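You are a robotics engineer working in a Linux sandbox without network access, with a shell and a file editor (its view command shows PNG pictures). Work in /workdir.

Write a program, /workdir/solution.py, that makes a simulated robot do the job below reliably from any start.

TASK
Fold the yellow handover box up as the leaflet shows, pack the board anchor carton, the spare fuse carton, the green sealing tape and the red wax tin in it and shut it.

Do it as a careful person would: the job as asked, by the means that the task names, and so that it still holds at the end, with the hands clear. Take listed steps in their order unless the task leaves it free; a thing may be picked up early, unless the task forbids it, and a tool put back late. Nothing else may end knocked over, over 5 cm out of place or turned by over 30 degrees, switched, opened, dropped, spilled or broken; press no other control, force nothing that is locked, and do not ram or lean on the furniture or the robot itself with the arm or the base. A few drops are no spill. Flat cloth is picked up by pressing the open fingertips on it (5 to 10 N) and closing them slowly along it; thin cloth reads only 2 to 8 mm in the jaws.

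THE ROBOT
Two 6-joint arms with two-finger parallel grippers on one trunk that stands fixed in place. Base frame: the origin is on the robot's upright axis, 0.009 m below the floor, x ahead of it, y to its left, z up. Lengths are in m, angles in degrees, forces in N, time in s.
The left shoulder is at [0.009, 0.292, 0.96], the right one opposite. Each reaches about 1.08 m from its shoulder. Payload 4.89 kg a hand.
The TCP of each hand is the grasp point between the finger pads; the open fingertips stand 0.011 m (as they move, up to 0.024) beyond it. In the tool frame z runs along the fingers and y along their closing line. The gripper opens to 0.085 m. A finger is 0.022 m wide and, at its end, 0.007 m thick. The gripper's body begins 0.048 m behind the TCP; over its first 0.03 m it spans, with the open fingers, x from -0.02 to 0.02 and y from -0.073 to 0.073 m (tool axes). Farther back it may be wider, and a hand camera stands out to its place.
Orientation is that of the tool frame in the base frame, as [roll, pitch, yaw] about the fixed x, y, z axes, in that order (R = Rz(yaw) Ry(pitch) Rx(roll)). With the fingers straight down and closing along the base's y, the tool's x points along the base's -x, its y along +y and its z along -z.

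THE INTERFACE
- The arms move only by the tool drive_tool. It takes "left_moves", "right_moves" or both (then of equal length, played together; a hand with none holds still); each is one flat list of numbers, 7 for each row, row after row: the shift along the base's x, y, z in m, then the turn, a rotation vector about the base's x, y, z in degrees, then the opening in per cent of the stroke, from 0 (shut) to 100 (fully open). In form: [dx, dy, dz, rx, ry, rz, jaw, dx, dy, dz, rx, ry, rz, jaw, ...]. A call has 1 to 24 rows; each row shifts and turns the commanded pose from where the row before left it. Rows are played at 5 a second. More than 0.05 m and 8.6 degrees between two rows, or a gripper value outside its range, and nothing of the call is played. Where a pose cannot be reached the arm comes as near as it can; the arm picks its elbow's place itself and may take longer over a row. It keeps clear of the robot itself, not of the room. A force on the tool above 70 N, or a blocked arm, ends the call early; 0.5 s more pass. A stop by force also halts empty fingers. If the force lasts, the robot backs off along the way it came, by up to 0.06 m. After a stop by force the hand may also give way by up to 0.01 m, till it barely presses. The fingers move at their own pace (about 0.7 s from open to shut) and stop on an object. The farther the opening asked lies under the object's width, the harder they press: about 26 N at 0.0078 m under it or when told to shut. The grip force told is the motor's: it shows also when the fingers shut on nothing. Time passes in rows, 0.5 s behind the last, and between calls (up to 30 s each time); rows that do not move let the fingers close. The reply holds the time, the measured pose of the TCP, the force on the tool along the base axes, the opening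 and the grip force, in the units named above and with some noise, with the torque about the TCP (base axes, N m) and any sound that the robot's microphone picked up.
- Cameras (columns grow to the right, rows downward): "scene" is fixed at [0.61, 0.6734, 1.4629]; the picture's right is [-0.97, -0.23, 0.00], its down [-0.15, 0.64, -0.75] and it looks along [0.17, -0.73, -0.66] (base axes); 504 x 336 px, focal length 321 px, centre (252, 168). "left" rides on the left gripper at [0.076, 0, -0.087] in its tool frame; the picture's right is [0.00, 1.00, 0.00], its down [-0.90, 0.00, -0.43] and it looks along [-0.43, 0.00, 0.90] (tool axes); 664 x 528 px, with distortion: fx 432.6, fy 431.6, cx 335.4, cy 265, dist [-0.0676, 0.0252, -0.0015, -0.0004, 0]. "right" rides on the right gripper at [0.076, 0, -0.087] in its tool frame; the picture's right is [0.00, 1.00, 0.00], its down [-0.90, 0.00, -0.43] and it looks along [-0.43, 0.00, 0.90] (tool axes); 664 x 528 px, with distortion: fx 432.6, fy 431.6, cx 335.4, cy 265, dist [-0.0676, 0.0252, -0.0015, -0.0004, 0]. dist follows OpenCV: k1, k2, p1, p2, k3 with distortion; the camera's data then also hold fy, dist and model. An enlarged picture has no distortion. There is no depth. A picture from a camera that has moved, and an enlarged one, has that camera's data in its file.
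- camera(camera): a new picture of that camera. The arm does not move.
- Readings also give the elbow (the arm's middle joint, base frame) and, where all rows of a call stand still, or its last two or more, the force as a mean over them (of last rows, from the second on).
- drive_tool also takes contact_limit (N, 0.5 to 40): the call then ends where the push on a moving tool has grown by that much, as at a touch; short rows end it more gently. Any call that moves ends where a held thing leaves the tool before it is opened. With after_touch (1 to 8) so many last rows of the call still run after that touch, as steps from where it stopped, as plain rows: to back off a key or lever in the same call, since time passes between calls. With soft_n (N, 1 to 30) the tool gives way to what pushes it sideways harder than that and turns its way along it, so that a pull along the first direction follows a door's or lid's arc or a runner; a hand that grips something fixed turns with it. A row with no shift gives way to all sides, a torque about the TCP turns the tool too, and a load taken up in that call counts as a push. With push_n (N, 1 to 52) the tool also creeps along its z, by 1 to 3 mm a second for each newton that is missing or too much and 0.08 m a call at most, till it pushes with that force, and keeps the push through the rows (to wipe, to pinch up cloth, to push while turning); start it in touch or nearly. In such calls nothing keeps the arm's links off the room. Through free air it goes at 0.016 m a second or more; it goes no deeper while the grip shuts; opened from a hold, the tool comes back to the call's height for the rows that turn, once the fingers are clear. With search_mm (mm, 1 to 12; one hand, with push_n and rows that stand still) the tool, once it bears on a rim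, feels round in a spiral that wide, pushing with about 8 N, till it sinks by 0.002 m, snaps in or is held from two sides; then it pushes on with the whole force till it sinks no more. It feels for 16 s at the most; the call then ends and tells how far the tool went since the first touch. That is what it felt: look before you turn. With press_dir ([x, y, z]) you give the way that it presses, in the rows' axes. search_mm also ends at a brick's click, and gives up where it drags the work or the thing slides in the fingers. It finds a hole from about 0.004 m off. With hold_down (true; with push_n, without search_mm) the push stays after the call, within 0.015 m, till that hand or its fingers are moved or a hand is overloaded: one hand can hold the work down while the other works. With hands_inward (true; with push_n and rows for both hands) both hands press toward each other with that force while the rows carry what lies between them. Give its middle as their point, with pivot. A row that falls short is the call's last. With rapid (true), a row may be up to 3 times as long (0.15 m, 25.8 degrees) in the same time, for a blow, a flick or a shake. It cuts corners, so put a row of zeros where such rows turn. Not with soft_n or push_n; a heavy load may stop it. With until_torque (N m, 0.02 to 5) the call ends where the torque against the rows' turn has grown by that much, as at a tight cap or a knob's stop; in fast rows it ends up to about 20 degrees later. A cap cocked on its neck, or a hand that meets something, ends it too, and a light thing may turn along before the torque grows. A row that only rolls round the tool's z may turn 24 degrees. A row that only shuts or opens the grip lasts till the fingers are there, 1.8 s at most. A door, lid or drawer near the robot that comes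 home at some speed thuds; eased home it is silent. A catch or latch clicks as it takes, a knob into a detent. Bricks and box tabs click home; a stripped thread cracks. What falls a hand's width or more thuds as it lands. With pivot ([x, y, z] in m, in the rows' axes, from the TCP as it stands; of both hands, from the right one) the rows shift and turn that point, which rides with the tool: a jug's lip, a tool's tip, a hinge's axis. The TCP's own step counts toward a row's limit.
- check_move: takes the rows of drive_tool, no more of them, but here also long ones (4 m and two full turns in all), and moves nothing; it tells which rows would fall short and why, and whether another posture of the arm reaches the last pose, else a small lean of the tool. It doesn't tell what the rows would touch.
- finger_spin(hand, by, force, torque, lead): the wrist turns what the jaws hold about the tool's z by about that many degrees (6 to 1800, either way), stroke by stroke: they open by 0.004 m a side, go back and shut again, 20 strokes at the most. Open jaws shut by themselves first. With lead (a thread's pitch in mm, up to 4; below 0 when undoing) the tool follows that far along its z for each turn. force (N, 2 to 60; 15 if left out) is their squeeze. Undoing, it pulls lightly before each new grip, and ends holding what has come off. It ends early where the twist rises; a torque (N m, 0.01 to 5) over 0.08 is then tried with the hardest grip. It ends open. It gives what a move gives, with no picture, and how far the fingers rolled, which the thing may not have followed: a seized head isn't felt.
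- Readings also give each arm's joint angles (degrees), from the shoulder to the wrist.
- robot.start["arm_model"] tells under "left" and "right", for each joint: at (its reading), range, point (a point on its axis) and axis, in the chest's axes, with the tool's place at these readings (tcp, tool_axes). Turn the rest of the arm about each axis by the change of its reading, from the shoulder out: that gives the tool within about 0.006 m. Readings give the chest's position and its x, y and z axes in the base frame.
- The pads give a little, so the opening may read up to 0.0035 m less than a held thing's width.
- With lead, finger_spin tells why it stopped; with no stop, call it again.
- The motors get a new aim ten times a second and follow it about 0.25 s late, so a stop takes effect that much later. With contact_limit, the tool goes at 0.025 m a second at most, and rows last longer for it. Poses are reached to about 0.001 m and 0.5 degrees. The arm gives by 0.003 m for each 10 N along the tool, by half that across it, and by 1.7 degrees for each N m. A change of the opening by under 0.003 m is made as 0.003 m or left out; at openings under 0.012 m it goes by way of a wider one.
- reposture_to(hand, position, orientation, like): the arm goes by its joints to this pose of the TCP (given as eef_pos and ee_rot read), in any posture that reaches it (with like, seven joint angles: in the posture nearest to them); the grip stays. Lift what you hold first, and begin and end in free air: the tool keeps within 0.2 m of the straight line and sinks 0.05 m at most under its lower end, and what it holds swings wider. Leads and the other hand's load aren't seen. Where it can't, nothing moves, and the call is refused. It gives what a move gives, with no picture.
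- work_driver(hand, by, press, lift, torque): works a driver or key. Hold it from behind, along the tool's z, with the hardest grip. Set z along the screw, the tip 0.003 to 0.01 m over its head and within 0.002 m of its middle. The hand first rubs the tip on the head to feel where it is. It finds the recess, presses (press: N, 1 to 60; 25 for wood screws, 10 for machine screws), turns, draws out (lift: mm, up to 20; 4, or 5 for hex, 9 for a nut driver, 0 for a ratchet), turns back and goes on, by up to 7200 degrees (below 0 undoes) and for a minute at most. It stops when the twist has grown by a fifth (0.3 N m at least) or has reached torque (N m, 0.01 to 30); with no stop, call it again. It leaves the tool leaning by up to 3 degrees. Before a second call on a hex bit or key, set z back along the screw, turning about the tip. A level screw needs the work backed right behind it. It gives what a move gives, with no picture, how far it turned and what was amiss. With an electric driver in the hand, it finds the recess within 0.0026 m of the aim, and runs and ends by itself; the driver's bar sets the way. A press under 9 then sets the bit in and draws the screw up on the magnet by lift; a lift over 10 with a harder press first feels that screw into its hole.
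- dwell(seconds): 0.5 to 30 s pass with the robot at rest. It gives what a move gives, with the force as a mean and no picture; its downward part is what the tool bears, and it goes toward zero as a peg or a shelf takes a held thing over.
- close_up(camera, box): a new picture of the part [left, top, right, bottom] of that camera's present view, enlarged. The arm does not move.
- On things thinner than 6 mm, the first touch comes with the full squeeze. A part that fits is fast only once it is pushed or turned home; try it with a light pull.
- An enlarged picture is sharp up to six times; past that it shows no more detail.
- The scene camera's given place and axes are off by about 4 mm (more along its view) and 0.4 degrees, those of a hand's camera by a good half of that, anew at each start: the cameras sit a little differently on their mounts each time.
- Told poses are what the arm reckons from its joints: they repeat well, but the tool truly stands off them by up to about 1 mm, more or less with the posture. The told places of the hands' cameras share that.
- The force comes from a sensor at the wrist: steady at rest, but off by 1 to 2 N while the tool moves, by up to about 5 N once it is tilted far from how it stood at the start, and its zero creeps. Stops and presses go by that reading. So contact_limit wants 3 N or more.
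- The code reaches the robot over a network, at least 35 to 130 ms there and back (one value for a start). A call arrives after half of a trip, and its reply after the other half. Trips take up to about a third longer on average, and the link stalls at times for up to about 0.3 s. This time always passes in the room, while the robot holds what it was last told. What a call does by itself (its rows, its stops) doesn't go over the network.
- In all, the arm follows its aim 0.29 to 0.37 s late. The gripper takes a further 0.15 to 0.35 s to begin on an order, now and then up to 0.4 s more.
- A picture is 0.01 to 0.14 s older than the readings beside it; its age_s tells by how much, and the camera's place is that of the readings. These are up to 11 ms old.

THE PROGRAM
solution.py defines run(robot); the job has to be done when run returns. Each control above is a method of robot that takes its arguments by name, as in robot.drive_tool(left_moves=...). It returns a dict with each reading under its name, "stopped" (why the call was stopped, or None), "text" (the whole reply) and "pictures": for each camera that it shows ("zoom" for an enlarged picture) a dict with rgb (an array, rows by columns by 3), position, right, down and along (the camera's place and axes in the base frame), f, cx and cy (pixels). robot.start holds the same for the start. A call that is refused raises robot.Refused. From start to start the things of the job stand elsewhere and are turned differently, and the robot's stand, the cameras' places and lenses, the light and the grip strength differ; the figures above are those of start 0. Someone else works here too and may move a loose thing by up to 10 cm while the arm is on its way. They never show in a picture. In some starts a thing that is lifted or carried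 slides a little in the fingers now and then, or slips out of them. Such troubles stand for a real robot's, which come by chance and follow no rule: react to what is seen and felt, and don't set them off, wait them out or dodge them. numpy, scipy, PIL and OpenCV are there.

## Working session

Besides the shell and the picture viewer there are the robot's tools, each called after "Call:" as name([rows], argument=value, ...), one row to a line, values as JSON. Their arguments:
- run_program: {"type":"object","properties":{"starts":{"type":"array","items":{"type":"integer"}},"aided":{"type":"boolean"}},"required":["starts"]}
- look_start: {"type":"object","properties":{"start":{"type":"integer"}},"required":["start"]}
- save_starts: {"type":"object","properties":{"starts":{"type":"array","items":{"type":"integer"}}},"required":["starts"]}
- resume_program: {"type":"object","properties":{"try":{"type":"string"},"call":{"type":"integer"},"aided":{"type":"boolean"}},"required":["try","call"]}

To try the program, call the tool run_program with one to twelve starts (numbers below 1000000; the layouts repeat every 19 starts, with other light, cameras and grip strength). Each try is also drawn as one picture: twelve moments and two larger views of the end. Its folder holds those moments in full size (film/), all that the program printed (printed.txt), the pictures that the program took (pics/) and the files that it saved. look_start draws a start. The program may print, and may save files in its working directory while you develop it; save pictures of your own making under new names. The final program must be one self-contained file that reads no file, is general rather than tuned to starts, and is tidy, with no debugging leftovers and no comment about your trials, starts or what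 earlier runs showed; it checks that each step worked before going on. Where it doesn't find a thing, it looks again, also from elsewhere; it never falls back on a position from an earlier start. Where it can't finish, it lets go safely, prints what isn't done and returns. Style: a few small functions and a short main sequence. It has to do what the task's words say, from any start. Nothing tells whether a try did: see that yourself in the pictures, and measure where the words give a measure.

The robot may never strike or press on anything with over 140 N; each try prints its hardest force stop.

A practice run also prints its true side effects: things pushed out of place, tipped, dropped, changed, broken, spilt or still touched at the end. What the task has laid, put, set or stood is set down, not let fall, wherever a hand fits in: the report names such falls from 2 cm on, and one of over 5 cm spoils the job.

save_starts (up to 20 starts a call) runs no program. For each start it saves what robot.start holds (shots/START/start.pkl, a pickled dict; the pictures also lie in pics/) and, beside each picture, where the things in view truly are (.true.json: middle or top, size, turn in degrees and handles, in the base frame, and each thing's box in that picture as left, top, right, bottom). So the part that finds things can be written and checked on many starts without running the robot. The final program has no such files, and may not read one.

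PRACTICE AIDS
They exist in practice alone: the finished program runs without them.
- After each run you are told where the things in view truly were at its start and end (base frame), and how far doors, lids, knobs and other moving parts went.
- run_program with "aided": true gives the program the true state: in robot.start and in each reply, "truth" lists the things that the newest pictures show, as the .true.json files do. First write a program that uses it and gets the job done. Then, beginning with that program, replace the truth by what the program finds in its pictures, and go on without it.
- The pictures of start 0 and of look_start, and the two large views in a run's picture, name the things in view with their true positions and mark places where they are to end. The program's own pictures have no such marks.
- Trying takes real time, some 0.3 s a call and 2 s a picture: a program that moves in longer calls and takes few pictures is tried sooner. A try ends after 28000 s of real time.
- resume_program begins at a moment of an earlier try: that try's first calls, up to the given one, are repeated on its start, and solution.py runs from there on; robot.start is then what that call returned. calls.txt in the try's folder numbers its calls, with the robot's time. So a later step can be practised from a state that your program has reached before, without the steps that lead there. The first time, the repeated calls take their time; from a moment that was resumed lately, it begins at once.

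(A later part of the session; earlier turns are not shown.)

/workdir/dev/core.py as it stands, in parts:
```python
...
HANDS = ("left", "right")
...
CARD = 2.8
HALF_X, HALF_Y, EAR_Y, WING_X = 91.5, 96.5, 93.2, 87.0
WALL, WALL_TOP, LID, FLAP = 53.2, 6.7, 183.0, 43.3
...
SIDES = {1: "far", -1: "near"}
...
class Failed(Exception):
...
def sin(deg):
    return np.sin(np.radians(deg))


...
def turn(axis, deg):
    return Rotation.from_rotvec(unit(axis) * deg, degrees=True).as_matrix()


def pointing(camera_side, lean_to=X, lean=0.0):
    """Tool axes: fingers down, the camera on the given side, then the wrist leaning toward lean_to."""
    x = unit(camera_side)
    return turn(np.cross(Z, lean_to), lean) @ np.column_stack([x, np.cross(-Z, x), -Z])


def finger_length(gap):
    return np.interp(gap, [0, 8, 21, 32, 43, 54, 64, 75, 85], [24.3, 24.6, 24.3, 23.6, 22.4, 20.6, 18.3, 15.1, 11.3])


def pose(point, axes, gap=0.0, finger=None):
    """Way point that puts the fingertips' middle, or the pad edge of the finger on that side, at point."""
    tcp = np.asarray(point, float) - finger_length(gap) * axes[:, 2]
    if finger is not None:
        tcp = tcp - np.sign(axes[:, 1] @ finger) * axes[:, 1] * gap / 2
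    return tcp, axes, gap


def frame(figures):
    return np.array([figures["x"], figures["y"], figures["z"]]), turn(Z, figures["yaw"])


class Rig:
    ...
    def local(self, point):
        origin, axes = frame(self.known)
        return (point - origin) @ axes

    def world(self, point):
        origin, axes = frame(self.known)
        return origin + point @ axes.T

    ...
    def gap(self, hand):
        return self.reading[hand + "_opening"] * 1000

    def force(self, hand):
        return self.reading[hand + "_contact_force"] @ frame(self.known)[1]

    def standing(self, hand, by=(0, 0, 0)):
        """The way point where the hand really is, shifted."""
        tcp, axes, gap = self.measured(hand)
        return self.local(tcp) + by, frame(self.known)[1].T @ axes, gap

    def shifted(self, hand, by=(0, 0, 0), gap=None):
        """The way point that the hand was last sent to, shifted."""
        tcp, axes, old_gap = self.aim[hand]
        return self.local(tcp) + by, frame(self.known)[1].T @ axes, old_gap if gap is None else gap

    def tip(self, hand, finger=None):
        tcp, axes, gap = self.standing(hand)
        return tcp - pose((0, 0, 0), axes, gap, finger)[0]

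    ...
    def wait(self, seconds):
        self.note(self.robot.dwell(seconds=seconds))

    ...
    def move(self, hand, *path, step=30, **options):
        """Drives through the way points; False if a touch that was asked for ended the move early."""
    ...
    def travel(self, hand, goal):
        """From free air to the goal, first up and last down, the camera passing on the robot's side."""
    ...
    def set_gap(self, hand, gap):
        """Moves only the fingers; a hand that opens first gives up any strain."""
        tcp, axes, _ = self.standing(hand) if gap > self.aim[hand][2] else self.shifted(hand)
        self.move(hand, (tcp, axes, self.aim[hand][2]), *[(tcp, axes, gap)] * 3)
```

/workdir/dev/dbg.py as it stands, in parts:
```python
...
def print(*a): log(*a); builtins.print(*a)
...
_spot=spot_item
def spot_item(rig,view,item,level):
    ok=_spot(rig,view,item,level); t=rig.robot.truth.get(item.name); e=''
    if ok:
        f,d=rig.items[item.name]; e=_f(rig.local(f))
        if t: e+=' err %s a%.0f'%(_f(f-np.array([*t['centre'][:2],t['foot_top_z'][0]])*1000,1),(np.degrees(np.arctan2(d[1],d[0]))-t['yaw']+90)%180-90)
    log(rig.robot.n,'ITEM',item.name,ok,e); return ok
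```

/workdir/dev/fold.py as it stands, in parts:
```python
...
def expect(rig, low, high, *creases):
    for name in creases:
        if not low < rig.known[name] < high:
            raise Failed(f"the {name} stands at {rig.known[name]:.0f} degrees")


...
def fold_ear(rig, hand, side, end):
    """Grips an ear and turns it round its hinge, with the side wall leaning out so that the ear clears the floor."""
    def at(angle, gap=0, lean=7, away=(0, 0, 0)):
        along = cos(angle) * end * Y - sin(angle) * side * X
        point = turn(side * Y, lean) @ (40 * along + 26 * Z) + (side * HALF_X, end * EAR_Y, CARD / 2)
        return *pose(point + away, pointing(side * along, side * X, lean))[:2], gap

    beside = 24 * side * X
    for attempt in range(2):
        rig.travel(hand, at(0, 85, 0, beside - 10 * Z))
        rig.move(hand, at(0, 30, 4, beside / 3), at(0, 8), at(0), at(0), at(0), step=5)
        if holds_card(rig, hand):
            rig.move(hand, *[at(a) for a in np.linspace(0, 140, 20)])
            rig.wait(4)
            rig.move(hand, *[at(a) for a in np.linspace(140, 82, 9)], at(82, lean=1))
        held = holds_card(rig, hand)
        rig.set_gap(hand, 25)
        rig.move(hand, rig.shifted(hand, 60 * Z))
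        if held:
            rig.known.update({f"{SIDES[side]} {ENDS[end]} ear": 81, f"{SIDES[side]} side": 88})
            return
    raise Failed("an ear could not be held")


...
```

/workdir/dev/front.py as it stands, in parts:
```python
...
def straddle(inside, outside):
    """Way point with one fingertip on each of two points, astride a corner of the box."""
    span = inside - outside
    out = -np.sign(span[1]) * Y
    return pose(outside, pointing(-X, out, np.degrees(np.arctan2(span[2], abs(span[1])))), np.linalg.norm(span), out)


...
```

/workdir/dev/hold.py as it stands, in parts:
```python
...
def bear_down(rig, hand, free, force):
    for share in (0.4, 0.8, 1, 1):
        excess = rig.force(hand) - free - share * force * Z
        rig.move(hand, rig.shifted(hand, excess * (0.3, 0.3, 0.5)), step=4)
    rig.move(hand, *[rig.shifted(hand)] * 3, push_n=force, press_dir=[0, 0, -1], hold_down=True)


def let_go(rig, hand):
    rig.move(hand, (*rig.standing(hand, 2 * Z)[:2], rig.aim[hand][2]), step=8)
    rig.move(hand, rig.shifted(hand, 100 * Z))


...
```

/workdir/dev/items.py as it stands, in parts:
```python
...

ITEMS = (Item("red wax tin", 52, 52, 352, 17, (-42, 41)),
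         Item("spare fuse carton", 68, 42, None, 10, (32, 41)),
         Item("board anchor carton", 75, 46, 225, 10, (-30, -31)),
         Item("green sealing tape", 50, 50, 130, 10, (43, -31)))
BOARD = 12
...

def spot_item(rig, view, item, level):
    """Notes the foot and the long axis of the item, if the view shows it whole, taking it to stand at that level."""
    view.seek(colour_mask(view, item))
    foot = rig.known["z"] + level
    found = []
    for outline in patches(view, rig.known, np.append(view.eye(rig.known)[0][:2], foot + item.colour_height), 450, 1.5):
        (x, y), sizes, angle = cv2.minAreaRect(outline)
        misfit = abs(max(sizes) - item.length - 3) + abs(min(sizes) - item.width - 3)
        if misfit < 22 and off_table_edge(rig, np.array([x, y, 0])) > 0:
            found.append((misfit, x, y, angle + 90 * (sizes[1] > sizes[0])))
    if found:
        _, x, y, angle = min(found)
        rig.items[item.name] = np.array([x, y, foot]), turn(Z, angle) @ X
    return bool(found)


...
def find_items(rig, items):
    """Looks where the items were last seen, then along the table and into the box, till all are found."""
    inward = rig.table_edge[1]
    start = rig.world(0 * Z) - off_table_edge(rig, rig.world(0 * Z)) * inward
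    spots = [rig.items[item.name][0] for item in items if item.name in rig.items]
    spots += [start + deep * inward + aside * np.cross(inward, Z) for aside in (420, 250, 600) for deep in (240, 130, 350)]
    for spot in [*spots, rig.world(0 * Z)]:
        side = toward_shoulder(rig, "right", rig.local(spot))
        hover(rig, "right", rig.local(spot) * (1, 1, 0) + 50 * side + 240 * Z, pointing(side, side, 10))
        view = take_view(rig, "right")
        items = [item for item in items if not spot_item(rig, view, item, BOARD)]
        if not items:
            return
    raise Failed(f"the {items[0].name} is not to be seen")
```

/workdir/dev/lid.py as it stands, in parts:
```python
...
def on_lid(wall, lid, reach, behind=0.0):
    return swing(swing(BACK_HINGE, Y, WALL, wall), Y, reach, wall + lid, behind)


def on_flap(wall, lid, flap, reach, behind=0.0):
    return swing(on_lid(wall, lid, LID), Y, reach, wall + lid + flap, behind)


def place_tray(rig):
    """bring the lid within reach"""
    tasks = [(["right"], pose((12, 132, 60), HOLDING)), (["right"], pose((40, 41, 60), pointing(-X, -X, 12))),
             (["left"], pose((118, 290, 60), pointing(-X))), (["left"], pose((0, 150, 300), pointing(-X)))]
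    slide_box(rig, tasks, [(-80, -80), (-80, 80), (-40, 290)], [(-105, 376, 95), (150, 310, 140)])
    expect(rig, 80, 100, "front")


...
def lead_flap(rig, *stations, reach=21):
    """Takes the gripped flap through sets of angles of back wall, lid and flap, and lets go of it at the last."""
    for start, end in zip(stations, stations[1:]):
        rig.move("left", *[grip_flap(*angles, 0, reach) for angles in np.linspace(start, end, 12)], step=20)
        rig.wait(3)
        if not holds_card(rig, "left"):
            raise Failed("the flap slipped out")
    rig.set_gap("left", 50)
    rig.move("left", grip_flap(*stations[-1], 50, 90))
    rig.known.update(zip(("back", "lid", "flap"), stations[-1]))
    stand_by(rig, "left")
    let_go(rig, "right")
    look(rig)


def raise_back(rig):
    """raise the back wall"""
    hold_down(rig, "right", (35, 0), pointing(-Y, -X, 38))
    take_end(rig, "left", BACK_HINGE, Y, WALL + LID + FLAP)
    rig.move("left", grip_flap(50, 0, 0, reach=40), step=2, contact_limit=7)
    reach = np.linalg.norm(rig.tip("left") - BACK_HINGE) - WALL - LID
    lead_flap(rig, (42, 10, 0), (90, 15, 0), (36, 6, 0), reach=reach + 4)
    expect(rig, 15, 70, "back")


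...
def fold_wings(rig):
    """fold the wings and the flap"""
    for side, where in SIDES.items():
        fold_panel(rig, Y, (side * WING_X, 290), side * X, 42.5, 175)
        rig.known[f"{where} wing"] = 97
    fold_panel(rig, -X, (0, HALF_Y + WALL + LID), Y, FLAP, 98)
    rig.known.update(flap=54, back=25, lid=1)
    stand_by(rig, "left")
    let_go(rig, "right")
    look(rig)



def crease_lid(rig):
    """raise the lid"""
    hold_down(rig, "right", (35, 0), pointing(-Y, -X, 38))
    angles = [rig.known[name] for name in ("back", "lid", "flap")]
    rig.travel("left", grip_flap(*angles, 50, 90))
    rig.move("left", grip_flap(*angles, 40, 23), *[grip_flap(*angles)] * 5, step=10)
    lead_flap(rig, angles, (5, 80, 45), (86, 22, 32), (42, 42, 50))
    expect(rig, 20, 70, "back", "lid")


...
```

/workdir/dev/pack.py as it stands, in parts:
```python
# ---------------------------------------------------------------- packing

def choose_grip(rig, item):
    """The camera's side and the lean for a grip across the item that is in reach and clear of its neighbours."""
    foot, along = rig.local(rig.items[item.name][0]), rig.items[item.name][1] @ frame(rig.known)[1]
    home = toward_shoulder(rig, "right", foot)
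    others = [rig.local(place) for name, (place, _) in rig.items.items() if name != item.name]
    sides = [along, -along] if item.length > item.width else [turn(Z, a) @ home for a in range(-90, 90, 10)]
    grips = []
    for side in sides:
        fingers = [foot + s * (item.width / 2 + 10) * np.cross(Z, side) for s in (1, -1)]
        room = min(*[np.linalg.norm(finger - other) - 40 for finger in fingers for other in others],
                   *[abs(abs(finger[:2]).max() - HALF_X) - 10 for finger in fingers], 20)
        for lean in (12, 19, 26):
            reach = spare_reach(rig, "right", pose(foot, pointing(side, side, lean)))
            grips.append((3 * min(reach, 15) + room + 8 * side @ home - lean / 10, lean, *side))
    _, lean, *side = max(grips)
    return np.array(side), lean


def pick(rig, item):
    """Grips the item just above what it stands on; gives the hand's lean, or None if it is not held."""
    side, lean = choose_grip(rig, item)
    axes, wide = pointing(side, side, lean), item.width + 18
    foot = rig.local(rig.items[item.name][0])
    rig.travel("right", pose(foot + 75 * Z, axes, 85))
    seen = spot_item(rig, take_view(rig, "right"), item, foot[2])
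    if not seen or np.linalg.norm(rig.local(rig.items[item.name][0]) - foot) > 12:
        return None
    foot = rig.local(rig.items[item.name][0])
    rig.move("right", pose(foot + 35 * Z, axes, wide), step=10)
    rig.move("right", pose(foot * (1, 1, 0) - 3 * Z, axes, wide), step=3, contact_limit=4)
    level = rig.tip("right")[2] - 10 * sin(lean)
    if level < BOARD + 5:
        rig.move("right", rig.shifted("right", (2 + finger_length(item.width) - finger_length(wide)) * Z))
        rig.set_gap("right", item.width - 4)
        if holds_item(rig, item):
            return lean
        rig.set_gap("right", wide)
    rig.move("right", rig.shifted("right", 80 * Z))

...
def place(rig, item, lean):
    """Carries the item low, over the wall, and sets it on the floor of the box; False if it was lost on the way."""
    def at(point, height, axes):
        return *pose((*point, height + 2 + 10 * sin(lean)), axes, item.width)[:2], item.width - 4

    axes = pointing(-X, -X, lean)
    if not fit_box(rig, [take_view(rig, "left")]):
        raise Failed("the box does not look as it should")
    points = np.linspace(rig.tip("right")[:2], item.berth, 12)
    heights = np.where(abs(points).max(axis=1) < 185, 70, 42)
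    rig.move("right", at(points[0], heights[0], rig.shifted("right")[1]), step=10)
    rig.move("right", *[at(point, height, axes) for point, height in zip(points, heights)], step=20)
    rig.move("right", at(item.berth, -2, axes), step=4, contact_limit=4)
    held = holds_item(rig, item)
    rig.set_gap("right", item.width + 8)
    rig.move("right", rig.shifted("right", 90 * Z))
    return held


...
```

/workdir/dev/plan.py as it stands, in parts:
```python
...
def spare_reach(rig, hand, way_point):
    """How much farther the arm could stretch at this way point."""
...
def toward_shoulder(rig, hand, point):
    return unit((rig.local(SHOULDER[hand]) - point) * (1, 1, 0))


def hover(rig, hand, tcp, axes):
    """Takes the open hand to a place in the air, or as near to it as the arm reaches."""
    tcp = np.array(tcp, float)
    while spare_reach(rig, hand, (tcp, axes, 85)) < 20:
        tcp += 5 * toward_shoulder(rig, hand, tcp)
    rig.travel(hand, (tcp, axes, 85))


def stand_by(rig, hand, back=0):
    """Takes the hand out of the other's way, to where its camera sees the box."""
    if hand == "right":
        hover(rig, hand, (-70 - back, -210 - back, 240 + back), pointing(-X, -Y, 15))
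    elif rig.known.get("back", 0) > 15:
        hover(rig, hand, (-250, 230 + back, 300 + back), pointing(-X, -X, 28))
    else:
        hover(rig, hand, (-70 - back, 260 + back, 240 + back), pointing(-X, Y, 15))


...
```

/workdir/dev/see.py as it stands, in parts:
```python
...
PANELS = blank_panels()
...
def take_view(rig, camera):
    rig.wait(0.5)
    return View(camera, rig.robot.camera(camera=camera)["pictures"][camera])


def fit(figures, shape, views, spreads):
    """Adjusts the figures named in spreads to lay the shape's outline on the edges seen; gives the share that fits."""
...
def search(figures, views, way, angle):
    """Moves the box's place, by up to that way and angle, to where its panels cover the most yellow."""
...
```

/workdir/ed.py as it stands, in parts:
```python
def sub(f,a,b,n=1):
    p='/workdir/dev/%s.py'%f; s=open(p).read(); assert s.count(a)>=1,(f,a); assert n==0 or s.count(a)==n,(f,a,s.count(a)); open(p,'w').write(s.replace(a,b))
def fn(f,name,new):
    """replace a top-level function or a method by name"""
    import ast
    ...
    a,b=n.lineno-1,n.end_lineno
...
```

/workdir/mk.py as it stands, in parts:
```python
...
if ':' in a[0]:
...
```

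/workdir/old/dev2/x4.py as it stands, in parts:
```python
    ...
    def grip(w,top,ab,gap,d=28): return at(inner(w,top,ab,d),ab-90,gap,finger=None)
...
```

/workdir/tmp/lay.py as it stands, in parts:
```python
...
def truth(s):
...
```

```bash
cd /workdir && ./sec 040/7 raise_back 200 | tail -n 14; ./sec 040/7 pin_lid; ./sec 040/7 fold_wings 230| grep -E 'FIT|!!'; ./sec 040/7 crease_lid 230 | tail -n 16; ./sec 040/7 pack 130
```

```text
335 L 0.5,229.0,225.0 g85.2 F 0.9,2.0,-0.5 | -1.3,-0.5,0.4 y-0.3 bw=13 l=45 
336 L 0.8,261.5,197.9 g3.2 F -2.0,1.6,0.8 | -1.3,-0.5,0.4 y-0.3 bw=12 l=47 lf=-7 
337 L 1.1,265.0,200.8 g3.2 F 1.4,0.9,-2.4 | -1.3,-0.5,0.4 y-0.3 bw=19 iw=88 l=39 lf=-6 wt=91 !! row 6 (left hand): touch
338 L -0.7,40.8,260.0 g3.2 F -3.6,1.7,-1.1 | -1.3,-0.5,0.4 y-0.3 bw=76 iw=95 lbe=88 ls=89 l=33 lf=-3 rbe=88 rs=89 wt=84 
340 L 0.4,297.5,176.0 g3.2 F 1.7,4.0,1.5 | -1.2,-0.3,0.4 y-0.2 bw=20 lbe=80 l=27 lf=-4 rbe=81 
342 L 0.3,299.0,179.6 g50.4 F 1.1,1.1,0.0 | -1.2,-0.3,0.4 y-0.2 bw=22 l=21 lf=-1 
343 L -0.5,342.8,217.2 g50.4 F 1.2,0.9,-0.5 | -1.2,-0.3,0.4 y-0.2  
345 L -243.7,230.3,289.5 g85.2 F 0.5,-0.1,0.3 | -1.2,-0.3,0.4 y-0.2  
346 R 34.3,-0.3,5.2 g0.0 F 4.4,-1.4,37.6 | -1.2,-0.3,0.4 y-0.2  
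347 R 31.2,-2.4,80.7 g0.0 F 2.3,-1.0,-0.9 | -4.0,-1.3,0.4 y-0.4  
349 L -246.0,230.0,291.1 g85.2 F 0.2,0.4,0.6 | -4.0,-1.3,0.4 y-0.4  
351 R -70.3,-206.3,229.0 g85.2 F -0.1,0.3,0.7 | -3.9,-1.5,0.4 y-0.4  
355 FIT 0.99 725.2,166.0,737.5 8.5 err 1.9,-0.2,-0.4 y0.4 fw=90/90 wt=90/84 iw=92/95 bw=24/22 l=17/20 rs=89/89 rbe=82/81 rfe=90 ls=90/89 lbe=80/81 lfe=90
== checkpoint raise_back 356 t=650
358 R 12.0,115.1,50.4 g85.2 F 1.5,-0.6,-0.3 | -1.9,0.5,0.4 y-0.3  
359 R 11.9,131.9,8.9 g85.2 F 1.7,-0.8,3.9 | -2.4,1.3,11.4 y-0.3 t7 bw=7 l=3 
360 R 11.8,131.8,7.4 g85.6 F -1.1,-3.8,11.7 | -2.4,1.3,0.4 y-0.3 bw=0 l=0 
361 R 11.8,131.7,7.1 g85.6 F -0.2,-2.1,28.9 | -2.4,1.3,0.4 y-0.3  
362 R 11.8,131.7,7.0 g85.6 F -2.8,-4.2,39.7 | -2.4,1.3,0.4 y-0.3  
363 R 11.8,131.6,7.1 g85.6 F 2.7,-0.5,42.8 | -2.4,1.3,0.4 y-0.3  
364 R 11.8,131.5,7.1 g85.6 F 2.4,-0.7,44.4 | -2.4,1.3,0.4 y-0.3  
366 L -69.1,257.4,228.9 g85.2 F 0.8,-0.1,0.8 | -2.4,1.3,0.4 y-0.3  
368 FIT 0.99 723.9,167.5,737.5 8.6 err 1.3,0.4,-0.4 y0.4 fw=90/90 wt=90/84 iw=92/95 rs=89/89 rbe=82/81 rfe=90 ls=90/89 lbe=80/80 lfe=90
== checkpoint pin_lid 369 t=672
438 FIT 0.99 724.8,165.8,737.5 8.1 err 2.4,-0.2,-0.4 y0.2 fw=90/90 wt=90/84 iw=92/95 bw=0/-0 l=3/3 lf=50/52 rs=89/89 rlw=98/98 rbe=83/81 rfe=90 ls=91/89 llw=95/98 lbe=80/80 lfe=90/90
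450 FIT 0.98 725.6,165.9,737.5 8.4 err 3.0,-0.3,-0.4 y0.5 fw=90/90 wt=90/84 iw=92/95 bw=1/0 l=2/3 lf=51/52 rs=89/89 rlw=98/98 rbe=84/81 rfe=90 ls=91/89 llw=94/98 lbe=80/80 lfe=90/90
452 L -0.4,384.8,85.5 g50.0 F 0.7,1.3,1.1 | -3.0,0.3,0.4 y-0.5  
453 L 0.0,344.8,29.2 g3.2 F 1.9,0.6,1.0 | -3.0,0.3,0.4 y-0.5 lf=51 
454 L -1.7,152.5,206.2 g3.2 F -2.6,0.4,4.4 | -2.8,0.3,0.4 y-0.6 bw=6 l=78 lf=46 
456 L -1.8,32.3,240.1 g3.2 F -4.5,11.0,-1.9 | -1.9,1.0,0.4 y-1.1 bw=78 iw=100 lbe=89 lf=32 rbe=89 wt=79 
458 L 0.9,140.6,234.4 g3.2 F 5.2,-1.3,2.3 | -1.5,0.9,0.4 y-1.2 bw=42 l=43 lf=50 rbe=85 
459 wait bw=41 l=43 
460 L 0.3,138.6,235.2 g50.0 F 0.1,-1.0,1.7 | -1.9,1.0,0.4 y-1.1 bw=37 lbe=84 rbe=84 
461 L 0.2,92.7,282.4 g50.0 F 0.2,-0.7,1.6 | -1.9,1.0,0.4 y-1.1  
463 L -244.6,230.1,289.6 g85.2 F 0.1,-0.5,0.5 | -1.9,1.0,0.4 y-1.1  
464 R 34.8,0.3,6.2 g0.0 F 1.2,-0.8,0.5 | -1.9,1.0,0.4 y-1.1  
465 R 34.6,0.3,106.4 g0.0 F 2.4,-1.3,-1.1 | -1.8,1.0,0.4 y-1.1 l=41 
467 L -244.8,230.4,290.7 g85.2 F -0.3,-0.2,0.5 | -1.8,1.0,0.4 y-1.1  
469 R -69.8,-207.4,228.9 g85.2 F -0.7,0.5,0.9 | -1.8,1.0,0.4 y-1.1  
473 FIT 0.96 726.0,165.7,737.5 7.3 err 2.1,-1.3,-0.4 y0.0 fw=91/90 wt=90/79 iw=92/100 bw=36/37 l=42/41 lf=49/50 rs=90/89 rlw=96/98 rbe=84/84 rfe=90 ls=92/89 llw=95/98 lbe=80/84 lfe=90/90
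== checkpoint crease_lid 474 t=874
476 R 143.1,-364.9,227.9 g85.2 F 0.7,0.8,0.3 | -1.8,1.2,0.4 y-0.3  
478 ITEM red wax tin True 191,-358,12 err 2.5,-1.7,-0.5 a34
480 R 191.2,-357.7,87.2 g85.2 F 0.1,0.1,1.2 | -2.1,1.3,0.4 y-0.0  
482 ITEM red wax tin True 190,-357,12 err 1.8,-1.2,-0.5 a34
483 R 190.5,-357.5,47.8 g70.8 F 0.7,0.1,1.3 | -2.1,1.3,0.4 y-0.0  
484 R 190.7,-357.7,14.4 g70.8 F 0.7,-0.4,1.3 | -2.1,1.3,0.4 y-0.0  !! row 15 (right hand): touch
485 R 190.4,-357.5,20.7 g70.8 F 0.3,-0.0,0.6 | -2.1,1.3,0.4 y-0.0  
486 R 191.1,-356.8,15.8 g50.4 F 0.4,-0.2,0.4 | -2.1,1.3,0.4 y-0.0  
488 FIT 0.95 726.4,165.6,737.5 7.2 err 2.5,-1.4,-0.4 y-0.1 fw=91/90 wt=89/79 iw=92/100 bw=35/37 l=43/41 lf=48/50 rs=88/89 rlw=95/9
489 R 191.6,-356.1,45.8 g50.4 F 0.7,-0.3,-0.3 | -2.5,1.4,0.4 y0.1  
490 R 79.1,-162.5,73.4 g50.4 F 0.7,0.0,-1.2 | -2.6,1.4,0.4 y0.2  
491 R -40.9,42.3,73.4 g50.4 F 1.0,0.3,0.0 | -2.6,1.4,0.4 y0.2  
492 R -40.7,42.7,11.2 g50.4 F 1.3,-1.0,-0.4 | -3.0,1.4,0.4 y0.0 bw=32 l=40 !! row 19 (right hand): touch
493 R -41.1,42.7,13.4 g60.4 F 1.4,-0.7,0.0 | -3.0,1.4,0.4 y0.0  
494 R -41.5,42.5,103.2 g60.4 F 0.5,0.4,-0.1 | -3.0,1.4,0.4 y0.0  
496 R 137.1,-295.1,229.0 g85.2 F -0.3,0.3,-0.7 | -3.0,1.7,0.4 y-0.2  
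498 ITEM spare fuse carton True 187,-269,12 err 3.0,-0.4,-0.5 a0
500 R 186.7,-268.9,87.3 g85.2 F 0.1,0.4,0.4 | -3.0,1.7,0.4 y-0.2  
502 ITEM spare fuse carton True 187,-271,12 err 3.6,-1.8,-0.5 a0
503 R 187.3,-270.4,47.6 g60.8 F 0.8,0.1,0.6 | -3.0,1.7,0.4 y-0.2  
504 R 186.6,-270.9,14.3 g60.8 F 0.5,0.3,0.4 | -3.0,1.7,0.4 y-0.2  !! row 13 (right hand): touch
505 R 186.6,-270.6,19.5 g60.8 F 0.5,0.9,-0.7 | -3.0,1.7,0.4 y-0.2  
506 R 187.3,-270.4,16.0 g41.2 F 0.5,0.8,-0.3 | -3.0,1.7,0.4 y-0.2  
508 FIT 0.92 726.1,165.1,737.5 7.1 err 2.7,-2.1,-0.4 y0.1 fw=92/90 wt=89/79 iw=92/100 bw=32/32 l=39/40 lf=48/50 rs=87/89 rlw=94/98
509 R 187.8,-269.9,46.6 g41.2 F 0.7,0.4,-0.2 | -2.7,2.1,0.4 y-0.1  
510 R 99.2,-93.7,74.4 g38.0 F 0.8,0.0,-0.5 | -2.7,1.9,0.4 y0.1  !! row 15 (right hand): the held thing left the tool
511 R 32.0,40.6,73.2 g38.0 F 1.2,-0.2,-0.8 | -2.7,1.9,0.4 y0.1  
512 R 32.4,40.4,5.5 g38.0 F 0.8,0.4,0.6 | -2.5,1.8,0.4 y0.3  !! row 19 (right hand): touch
513 R 32.1,40.4,7.1 g50.0 F 1.3,0.1,0.2 | -2.5,1.8,0.4 y0.3  
514 R 31.7,40.9,96.9 g50.0 F 0.9,0.4,-0.6 | -2.5,1.8,0.4 y0.3  
516 R 140.6,-282.2,227.9 g85.2 F 0.6,0.3,-0.1 | -2.4,2.1,0.4 y-0.1  
518 ITEM spare fuse carton True 113,-129,12 err 2.5,-8.2,11.5 a1
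520 R 113.8,-128.5,87.6 g85.2 F 1.1,-0.3,-0.4 | -2.5,1.9,0.4 y0.2  
522 ITEM spare fuse carton True 108,-122,12 err -3.4,-1.4,11.5 a1
523 R 108.8,-121.2,47.4 g60.4 F 0.6,0.1,0.4 | -2.5,1.8,0.4 y0.3 rfe=90 
524 R 109.1,-121.6,18.7 g60.4 F 1.3,0.2,1.3 | -4.8,2.7,0.4 y-0.5  !! row 12 (right hand): touch
525 R 108.9,-121.3,24.0 g60.4 F 0.7,0.6,-0.5 | -4.8,2.7,0.4 y-0.5  
526 R 109.6,-121.2,20.7 g41.2 F 0.5,0.6,-0.4 | -4.8,2.7,0.4 y-0.5  
528 FIT 0.89 724.0,164.8,737.5 6.5 err 2.7,-2.7,-0.4 y-0.0 fw=92/90 wt=89/79 iw=92/100 bw=32/32 l=39/40 lf=49/50 rs=86/89 rlw=92/9
529 R 112.9,-120.3,74.3 g41.2 F 1.1,0.5,-0.6 | -2.7,2.7,0.4 y0.0  
530 R 31.0,41.0,73.2 g41.2 F 1.2,-0.5,0.4 | -64.5,146.1,0.4 y17.1 l=38 
531 R 31.4,41.2,52.1 g41.2 F 0.8,0.5,1.1 | -64.5,146.5,0.4 y17.3  !! row 8 (right hand): touch
532 R 31.2,41.2,53.4 g50.0 F 0.7,1.0,0.1 | -64.8,150.5,0.4 y18.1  
533 R 31.2,41.2,143.5 g50.0 F 0.3,0.4,-1.2 | -64.8,150.5,0.4 y18.1  
535 R 52.5,-368.9,228.1 g83.2 F 0.2,0.5,-0.2 | -65.0,150.9,0.4 y18.5  
537 ITEM board anchor carton True 100,-361,12 err 3.8,-0.2,-0.5 a0
539 R 99.9,-360.2,86.1 g83.2 F 0.9,-0.6,0.0 | -65.0,150.9,0.4 y18.5  
541 ITEM board anchor carton True 100,-362,12 err 4.8,-1.2,-0.5 a0
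542 R 100.7,-361.5,46.6 g63.6 F 0.7,0.7,-0.1 | -65.0,150.9,0.4 y18.5  
543 R 100.9,-361.5,14.1 g63.6 F 0.3,0.3,0.4 | -65.0,150.9,0.4 y18.5  !! row 13 (right hand): touch
544 R 100.8,-361.7,19.1 g63.6 F 0.6,0.5,-0.5 | -65.0,150.9,0.4 y18.5  
545 R 101.5,-361.7,16.0 g45.2 F 0.3,0.4,-0.5 | -65.0,150.9,0.4 y18.5  
547 FIT 0.15 677.6,197.5,737.5 3.1 err 29.3,-111.7,-0.4 y-21.9 fw=92/90 wt=89/79 iw=92/100 bw=65/32 l=5/38 lf=46/50 rs=92/89 rlw=9
547 FIT 0.96 646.0,304.1,737.5 24.3 err 2.1,-4.6,-0.4 y-0.7 fw=94/90 wt=88/79 iw=92/100 bw=27/32 l=42/38 lf=49/50 rs=89/89 rlw=91/
548 R -0.7,-534.2,45.8 g45.2 F 0.3,-0.0,-1.4 | -2.1,4.6,0.4 y0.7 rbe=83 
549 R -20.4,-215.1,45.5 g45.2 F 0.4,0.5,-0.4 | -2.1,4.1,0.4 y0.2  
550 R -31.1,-32.0,73.6 g45.2 F 0.9,-0.1,-0.6 | -2.1,4.2,0.4 y0.3  
551 R -30.6,-32.2,7.2 g45.2 F 1.2,0.4,0.2 | -1.9,4.1,0.4 y0.3  !! row 19 (right hand): touch
552 R -30.9,-32.1,8.9 g54.4 F 0.8,1.4,0.7 | -2.7,0.5,0.4 y1.2  
553 R -31.6,-32.2,99.3 g54.4 F 0.8,-0.4,0.2 | -2.7,0.5,0.4 y1.2  
555 R -32.5,-447.8,228.1 g83.2 F 0.4,0.0,-0.1 | -2.9,0.2,0.4 y0.7  
557 ITEM green sealing tape True 17,-449,12 err 2.6,-0.6,-0.5 a-11
559 R 18.2,-448.6,86.6 g83.2 F 0.4,0.0,0.4 | -2.9,0.2,0.4 y0.7  
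561 ITEM green sealing tape True 18,-451,12 err 4.2,-2.0,-0.5 a34
562 R 18.7,-450.1,46.7 g68.4 F 0.8,0.3,0.1 | -2.7,0.4,0.4 y1.1  
563 R 18.5,-450.3,14.4 g68.4 F 0.8,0.5,0.5 | -2.7,0.4,0.4 y1.1  !! row 14 (right hand): touch
564 R 18.5,-450.1,20.6 g68.4 F 0.7,0.3,-0.6 | -2.7,0.4,0.4 y1.1  
565 R 19.4,-450.0,16.4 g48.8 F 0.5,0.6,-0.2 | -2.7,0.4,0.4 y1.1  
567 FIT 0.95 647.2,300.4,737.5 25.0 err 2.2,-4.3,-0.4 y-0.4 fw=94/90 wt=88/79 iw=92/100 bw=27/32 l=42/38 lf=49/50 rs=89/89 rlw=90/
568 R 14.3,-446.4,45.9 g48.8 F 0.7,-0.6,-0.8 | -2.2,4.3,0.4 y0.4  
569 R 43.1,-30.3,73.5 g48.8 F 0.6,-0.2,-1.6 | -2.2,4.3,0.4 y0.5  
570 R 43.8,-30.3,7.5 g48.8 F 0.3,-0.5,0.2 | -1.9,3.5,0.4 y0.1  !! row 19 (right hand): touch
571 R 43.3,-30.3,9.2 g58.0 F 0.3,-0.5,-0.4 | -1.7,-0.7,0.4 y-0.5  
572 R 43.3,-30.9,99.2 g58.0 F 0.9,0.5,-0.3 | -1.7,-0.7,0.4 y-0.5  
== checkpoint pack 573 t=1053
```

View /workdir/runs/040_start7/film.png

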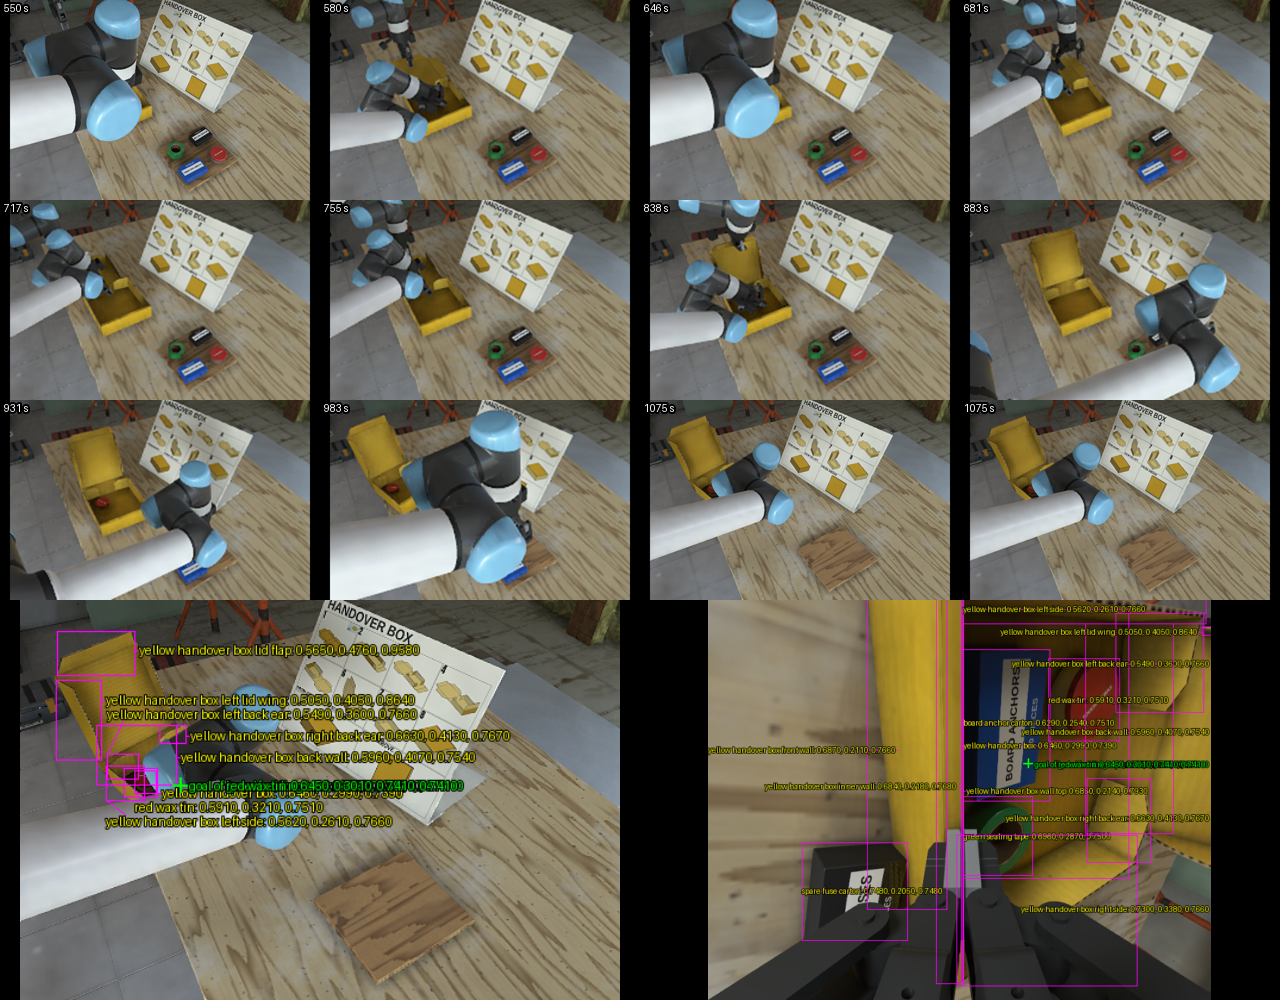

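```bash
cd /workdir && ./sec 040/7 shut_lid 400 | tail -n 8; cat runs/040_start7/printed.txt | head -20; python3 - <<'E'
import sys; sys.path.insert(0,'tmp')
from lay import truth
t=truth(7); print({k:v for k,v in t['spares board'].items()}); print(t['red wax tin']); print(t.keys())
E
```

```text
584 R 0.4,-90.0,58.7 g0.0 F -3.4,0.5,6.2 | -2.3,1.5,0.4 y0.1  
585 R 0.4,-89.9,58.4 g0.0 F -2.7,2.8,10.2 | -2.3,1.5,0.4 y0.1  
586 R 0.4,-89.9,58.1 g0.0 F -3.6,1.1,20.4 | -2.3,1.5,0.4 y0.1  
587 R 0.4,-89.9,57.9 g0.0 F -5.4,1.7,26.4 | -2.3,1.5,0.4 y0.1  
588 R 0.4,-89.9,57.9 g0.0 F -0.0,2.3,25.7 | -2.3,1.5,0.4 y0.1  
589 R 0.4,-89.9,58.0 g0.0 F 0.3,2.4,24.4 | -2.3,1.5,0.4 y0.1  
591 L -245.4,236.4,288.9 g85.2 F -0.5,-0.6,0.3 | -2.3,1.5,0.4 y0.1  !! left hand out of reach, approached as far as the arm can: row 2 (row 2: the arm would meet the robot's body; short by 0.021 m and 5.0 degrees)
FAILED shut_lid Failed('the left hand does not reach')
FAILED shut_lid Failed('the left hand does not reach')Traceback (most recent call last):
  File "<stdin>", line 3, in <module>
KeyError: 'spares board'
```

```bash
cd /workdir && python3 - <<'E'
from ed import *
fn('plan','hover','''
def hover(rig, hand, tcp, axes):
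    """Takes the open hand to a place in the air, or as near to it as the arm gets without folding up or stretching out."""
    tcp = np.array(tcp, float)
    tcp += max(340 - rig.world(tcp - 242 * axes[:, 2])[0], 0) * frame(rig.known)[1][0]
    while spare_reach(rig, hand, (tcp, axes, 85)) < 20:
        tcp += 5 * toward_shoulder(rig, hand, tcp)
    rig.travel(hand, (tcp, axes, 85))
''')
sub('plan','(-250, 230 + back, 300 + back), pointing(-X, -X, 28)','(-225, 200 + back, 310 + back), pointing(-X, -X, 25)')
fn('plan','fit_box','''
def fit_box(rig, views, *creases):
    """Follows the box's place and the named creases; False if the pictures show something else."""
    spreads = {"x": 10, "y": 10, "yaw": 3, **dict.fromkeys(creases, 5)}
    guesses = [{}] + [{name: rig.known[name] + change} for change in (-14, 14, -28, 28) for name in creases]
    for way, guess in [(0, guess) for guess in guesses] + [(140, {})]:
        figures = {**rig.known, **guess}
        search(figures, views, way, way / 4)
        if fit(figures, box_shape, views, spreads) > 0.75:
            rig.known = figures
            return True
    return False
''')
fn('plan','look','''
def looks_right(rig, *creases):
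    for back in (0, 60):
        for hand in HANDS:
            stand_by(rig, hand, back)
        if fit_box(rig, [take_view(rig, hand) for hand in HANDS], *creases):
            return True
    return False


def look(rig, *creases):
    if not looks_right(rig, *creases):
        raise Failed("the box does not look as it should")
''')
sub('fold','''    if not fit_box(rig, [take_view(rig, "left")]):
        raise Failed("the sides do not stand")''','''    if not fit_box(rig, [take_view(rig, "left")], *[name for name in PANELS if rig.known.get(name)]):
        raise Failed("the sides do not stand")''')
sub('fold','''    look(rig)
    expect(rig, 70, 115, "far side", "near side")''','''    look(rig)''')
sub('fold','f"{SIDES[side]} side": 88','f"{SIDES[side]} side": 89')
sub('lid','    expect(rig, 80, 100, "front")\n','')
sub('lid','(35, 0), pointing(-Y, -X, 38))','(35, -30), pointing(-Y, -X, 38))',2)
sub('lid','''    let_go(rig, "right")
    look(rig)
''','''    let_go(rig, "right")
    look(rig, "back", "lid", "flap")
''',2)
sub('lid','(42, 10, 0), (90, 15, 0), (36, 6, 0), reach=reach + 4','(30, 28, 0), (90, 18, 0), (26, 30, 0), reach=reach + 10')
sub('lid','rig.known.update(flap=54, back=25, lid=1)','rig.known.update(back=4, lid=4, flap=52)')
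sub('lid','(5, 80, 45), (86, 22, 32), (42, 42, 50)','(10, 82, 45), (82, 22, 32), (40, 42, 50)')
fn('lid','shut_lid','')
open('/workdir/dev/pack.py','w').write('''# ---------------------------------------------------------------- packing

def item_place(rig, item):
    foot, along = rig.items[item.name]
    return rig.local(foot), along @ frame(rig.known)[1]


def room_for_hand(rig, item, axes):
    """How far the open fingers stay from the walls and from the other items, when they stand astride this one."""
    outline = [(x * half, y * (item.width / 2 + 7 + thick), -height) for x in (-1, 0, 1) for y in (-1, 1)
               for height, half, most in ((0, 11, 7), (18, 11, 10), (36, 12, 14), (54, 15, 27)) for thick in (0, most / 2, most)]
    points = item_place(rig, item)[0] + outline @ axes.T
    gaps = [abs(abs(points[:, :2] / (HALF_X, EAR_Y)).max(axis=1) - 1) * HALF_X - 5]
    for other in set(ITEMS) - {item}:
        foot, along = item_place(rig, other)
        way = abs((points - foot) @ np.column_stack([along, np.cross(Z, along), Z]))
        gaps.append((way - (other.length / 2, other.width / 2, 21)).max(axis=1))
    return np.min(gaps)


def choose_grip(rig, item):
    """The room, the camera's side and the lean of the best grip across the item."""
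    foot, along = item_place(rig, item)
    home = toward_shoulder(rig, "right", foot)
    sides = [along, -along] if item.length > item.width else [turn(Z, a) @ home for a in range(-100, 101, 10)]
    grips = []
    for side in sides:
        for lean in (0, 12, 19, 26):
            axes = pointing(side, side, lean)
            room, reach = room_for_hand(rig, item, axes), spare_reach(rig, "right", pose(foot, axes))
            grips.append((4 * min(reach, 12) + 4 * min(room, 8) + 10 * side @ home - abs(lean - 12) / 5, room, side, lean))
    return max(grips, key=lambda grip: grip[0])[1:]


def draw_clear(rig, item):
    """Draws an item that the fingers do not fit round away from the wall, under a fingertip."""
    foot = item_place(rig, item)[0] * (1, 1, 0)
    across = X if abs(foot[0]) > abs(foot[1]) else Y
    way = (*item.berth, 0) - foot if in_box(foot) else 50 * np.sign(foot @ across) * across
    axes = pointing(-across, toward_shoulder(rig, "right", foot), 10)
    rig.travel("right", pose(foot + 80 * Z, axes))
    rig.move("right", pose(foot + 12 * Z, axes), step=4, contact_limit=4)
    rig.move("right", rig.shifted("right", -2 * Z), rig.shifted("right", way - 2 * Z), step=6)
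    let_go(rig, "right")


def in_box(foot):
    return abs(foot[:2]).max() < 78


def pick(rig, item, side, lean):
    """Grips the item just above what it stands on; False if it has moved meanwhile or is not held."""
    axes, wide = pointing(side, side, lean), item.width + 14
    expected = item_place(rig, item)[0]
    rig.travel("right", pose(expected + 75 * Z, axes, 85))
    if not spot_item(rig, take_view(rig, "right"), item):
        return False
    foot = item_place(rig, item)[0]
    if np.linalg.norm(foot - expected) > 12:
        return False
    rig.move("right", pose(foot + 60 * Z, axes, wide))
    rig.move("right", pose((*foot[:2], -3), axes, wide), step=4, contact_limit=4)
    level = rig.tip("right")[2] - 10 * sin(lean)
    if abs(level - foot[2]) < 6:
        rig.move("right", rig.shifted("right", (2 + finger_length(item.width) - finger_length(wide)) * Z))
        rig.set_gap("right", item.width - 5)
        if holds_item(rig, item):
            return True
        rig.set_gap("right", wide)
    elif level < BOARD + 3:
        rig.items[item.name][0][2] += level - foot[2]
    rig.move("right", rig.shifted("right", 80 * Z))
    return False


def holds_item(rig, item):
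    return rig.reading["right_grip_force"] > 5 and -3.6 < rig.gap("right") - item.width < 6


def place(rig, item, lean):
    """Carries the item low, over the front wall, and sets it down on the floor of the box."""
    def at(x, y, height, axes=pointing(-X, -X, max(lean, 12))):
        return *pose((x, y, height + 2 + 10 * sin(lean)), axes, item.width)[:2], item.width - 5

    if not fit_box(rig, [take_view(rig, "left")], "back", "lid"):
        raise Failed("the box does not look as it should")
    start = rig.tip("right")
    path = [at(*start[:2], 42 if start[1] < -185 else 70, rig.shifted("right")[1])]
    if start[1] < -185:
        path += [at(item.berth[0], -185, 42), at(item.berth[0], -150, 70)]
    for goal in [*path, at(*item.berth, 70)]:
        before = rig.tip("right")
        rig.move("right", goal, step=20)
        if not holds_item(rig, item):
            rig.items[item.name] = rig.world((before + rig.tip("right")) * (0.5, 0.5, 0)), X
            return
    rig.move("right", at(*item.berth, -2), step=4, contact_limit=4)
    rig.set_gap("right", item.width + 6)
    rig.move("right", rig.shifted("right", 90 * Z))
    rig.items[item.name] = rig.world(np.array([*item.berth, CARD])), X


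def pack_item(rig, item):
    for attempt in range(9):
        find_items(rig, [item])
        foot = item_place(rig, item)[0]
        if np.linalg.norm(foot[:2] - item.berth) < 15 or attempt > 4 and in_box(foot):
            return
        room, side, lean = choose_grip(rig, item)
        if room < -2:
            draw_clear(rig, item)
        elif pick(rig, item, side, lean):
            place(rig, item, lean)
    raise Failed(f"the {item.name} could not be packed")


def pack(rig):
    """pack the spares"""
    for item in ITEMS:
        pack_item(rig, item)
''')
open('/workdir/dev/shut.py','w').write('''# ---------------------------------------------------------------- shutting

BEHIND_WALL = np.array([0, HALF_Y + CARD / 2, 46])


def behind_lid(lid):
    return straddle(on_lid(90, lid, 45, CARD / 2), BEHIND_WALL)


def bring_lid_over(rig):
    """With the box held by its front wall, pushes the back wall upright and the lid half way over."""
    rig.travel("right", pose((0, -91, 72), pointing(-X, -Y, 35)))
    free = rig.force("right")
    rig.move("right", rig.shifted("right", -15 * Z), step=3)
    bear_down(rig, "right", free, 25)
    span = on_lid(90, 50, 45, 3) - BEHIND_WALL
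    tips = [on_lid(*angles, 45, 3) for angles in np.linspace((rig.known["back"], rig.known["lid"]), (90, 50), 5)]
    hover(rig, "left", (-170, 340, 310), pointing(-X, Y, 20))
    rig.travel("left", straddle(tips[0] + (0, 90, 70), tips[0] + (0, 90, 70) - span))
    rig.move("left", straddle(tips[0] + 30 * Y, tips[0] + 30 * Y - span))
    rig.move("left", *[straddle(tip, tip - span) for tip in tips], step=6)
    rig.move("right", rig.standing("right"), rig.standing("right", (0, -10, 10)), rig.standing("right", (0, -70, 20)))


def tuck_flap(rig):
    """One hand bends the flap square and leads it behind the front wall while the other lowers the lid."""
    def before_flap(lid, flap, off=4):
        return pose(on_flap(90, lid, flap, 21, off), pointing(-X, -Y, 55))

    rig.travel("right", before_flap(66, 50, 50))
    rig.move("left", behind_lid(58), behind_lid(66), step=3)
    rig.move("right", before_flap(66, 50, 10), step=8)
    rig.move("right", *[before_flap(66, flap) for flap in (62, 75, 88, 107)], step=3)
    rig.move("right", *[before_flap(lid, 107) for lid in (71, 75, 79.5)], step=4)
    rig.move("left", behind_lid(73), behind_lid(81), step=3)
    rig.move("right", rig.shifted("right", (0, -50, 35)), step=8)
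    rig.move("left", *[behind_lid(lid) for lid in (86, 91, 94)], step=3)
    rig.wait(4)
    rig.move("left", rig.shifted("left", (0, 6, 20)), rig.shifted("left", (0, 120, 100)), step=8)


def shut_lid(rig):
    """shut the lid"""
    for attempt in range(3):
        look(rig, "back", "lid", "flap")
        ajar = dict(rig.known)
        bring_lid_over(rig)
        tuck_flap(rig)
        rig.known.update(dict.fromkeys(PANELS.keys() - {"floor"}, 90))
        if looks_right(rig, "back", "lid") and rig.known["back"] + rig.known["lid"] > 174:
            return
        rig.known = ajar
    raise Failed("the lid does not stay shut")
''')
sub('items','def spot_item(rig, view, item, level):\n    """Notes the foot and the long axis of the item, if the view shows it whole, taking it to stand at that level."""','def spot_item(rig, view, item):\n    """Notes the foot and the long axis of the item, if the view shows it whole."""')
sub('items','foot = rig.known["z"] + level','foot = rig.items[item.name][0][2] if item.name in rig.items else rig.known["z"] + BOARD')
sub('items','spot_item(rig, view, item, BOARD)','spot_item(rig, view, item)')
sub('items','(-42, 41)','(-42, 43)');sub('items','(32, 41)','(32, 43)');sub('items','(-30, -31)','(-30, -27)');sub('items','(43, -31)','(43, -25)')
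sub('dbg','def spot_item(rig,view,item,level):\n    ok=_spot(rig,view,item,level)','def spot_item(rig,view,item):\n    ok=_spot(rig,view,item)')
E
echo 'core see plan items hold fold front lid pack shut' > parts; ./mk.py 040/7:fold_wings $(cat parts) dbg y2
```

```text
resume 040_start7 439
```

```bash
cd /workdir && ./mk.py $(cat parts) dbg y2
```

```text
(no output)
```

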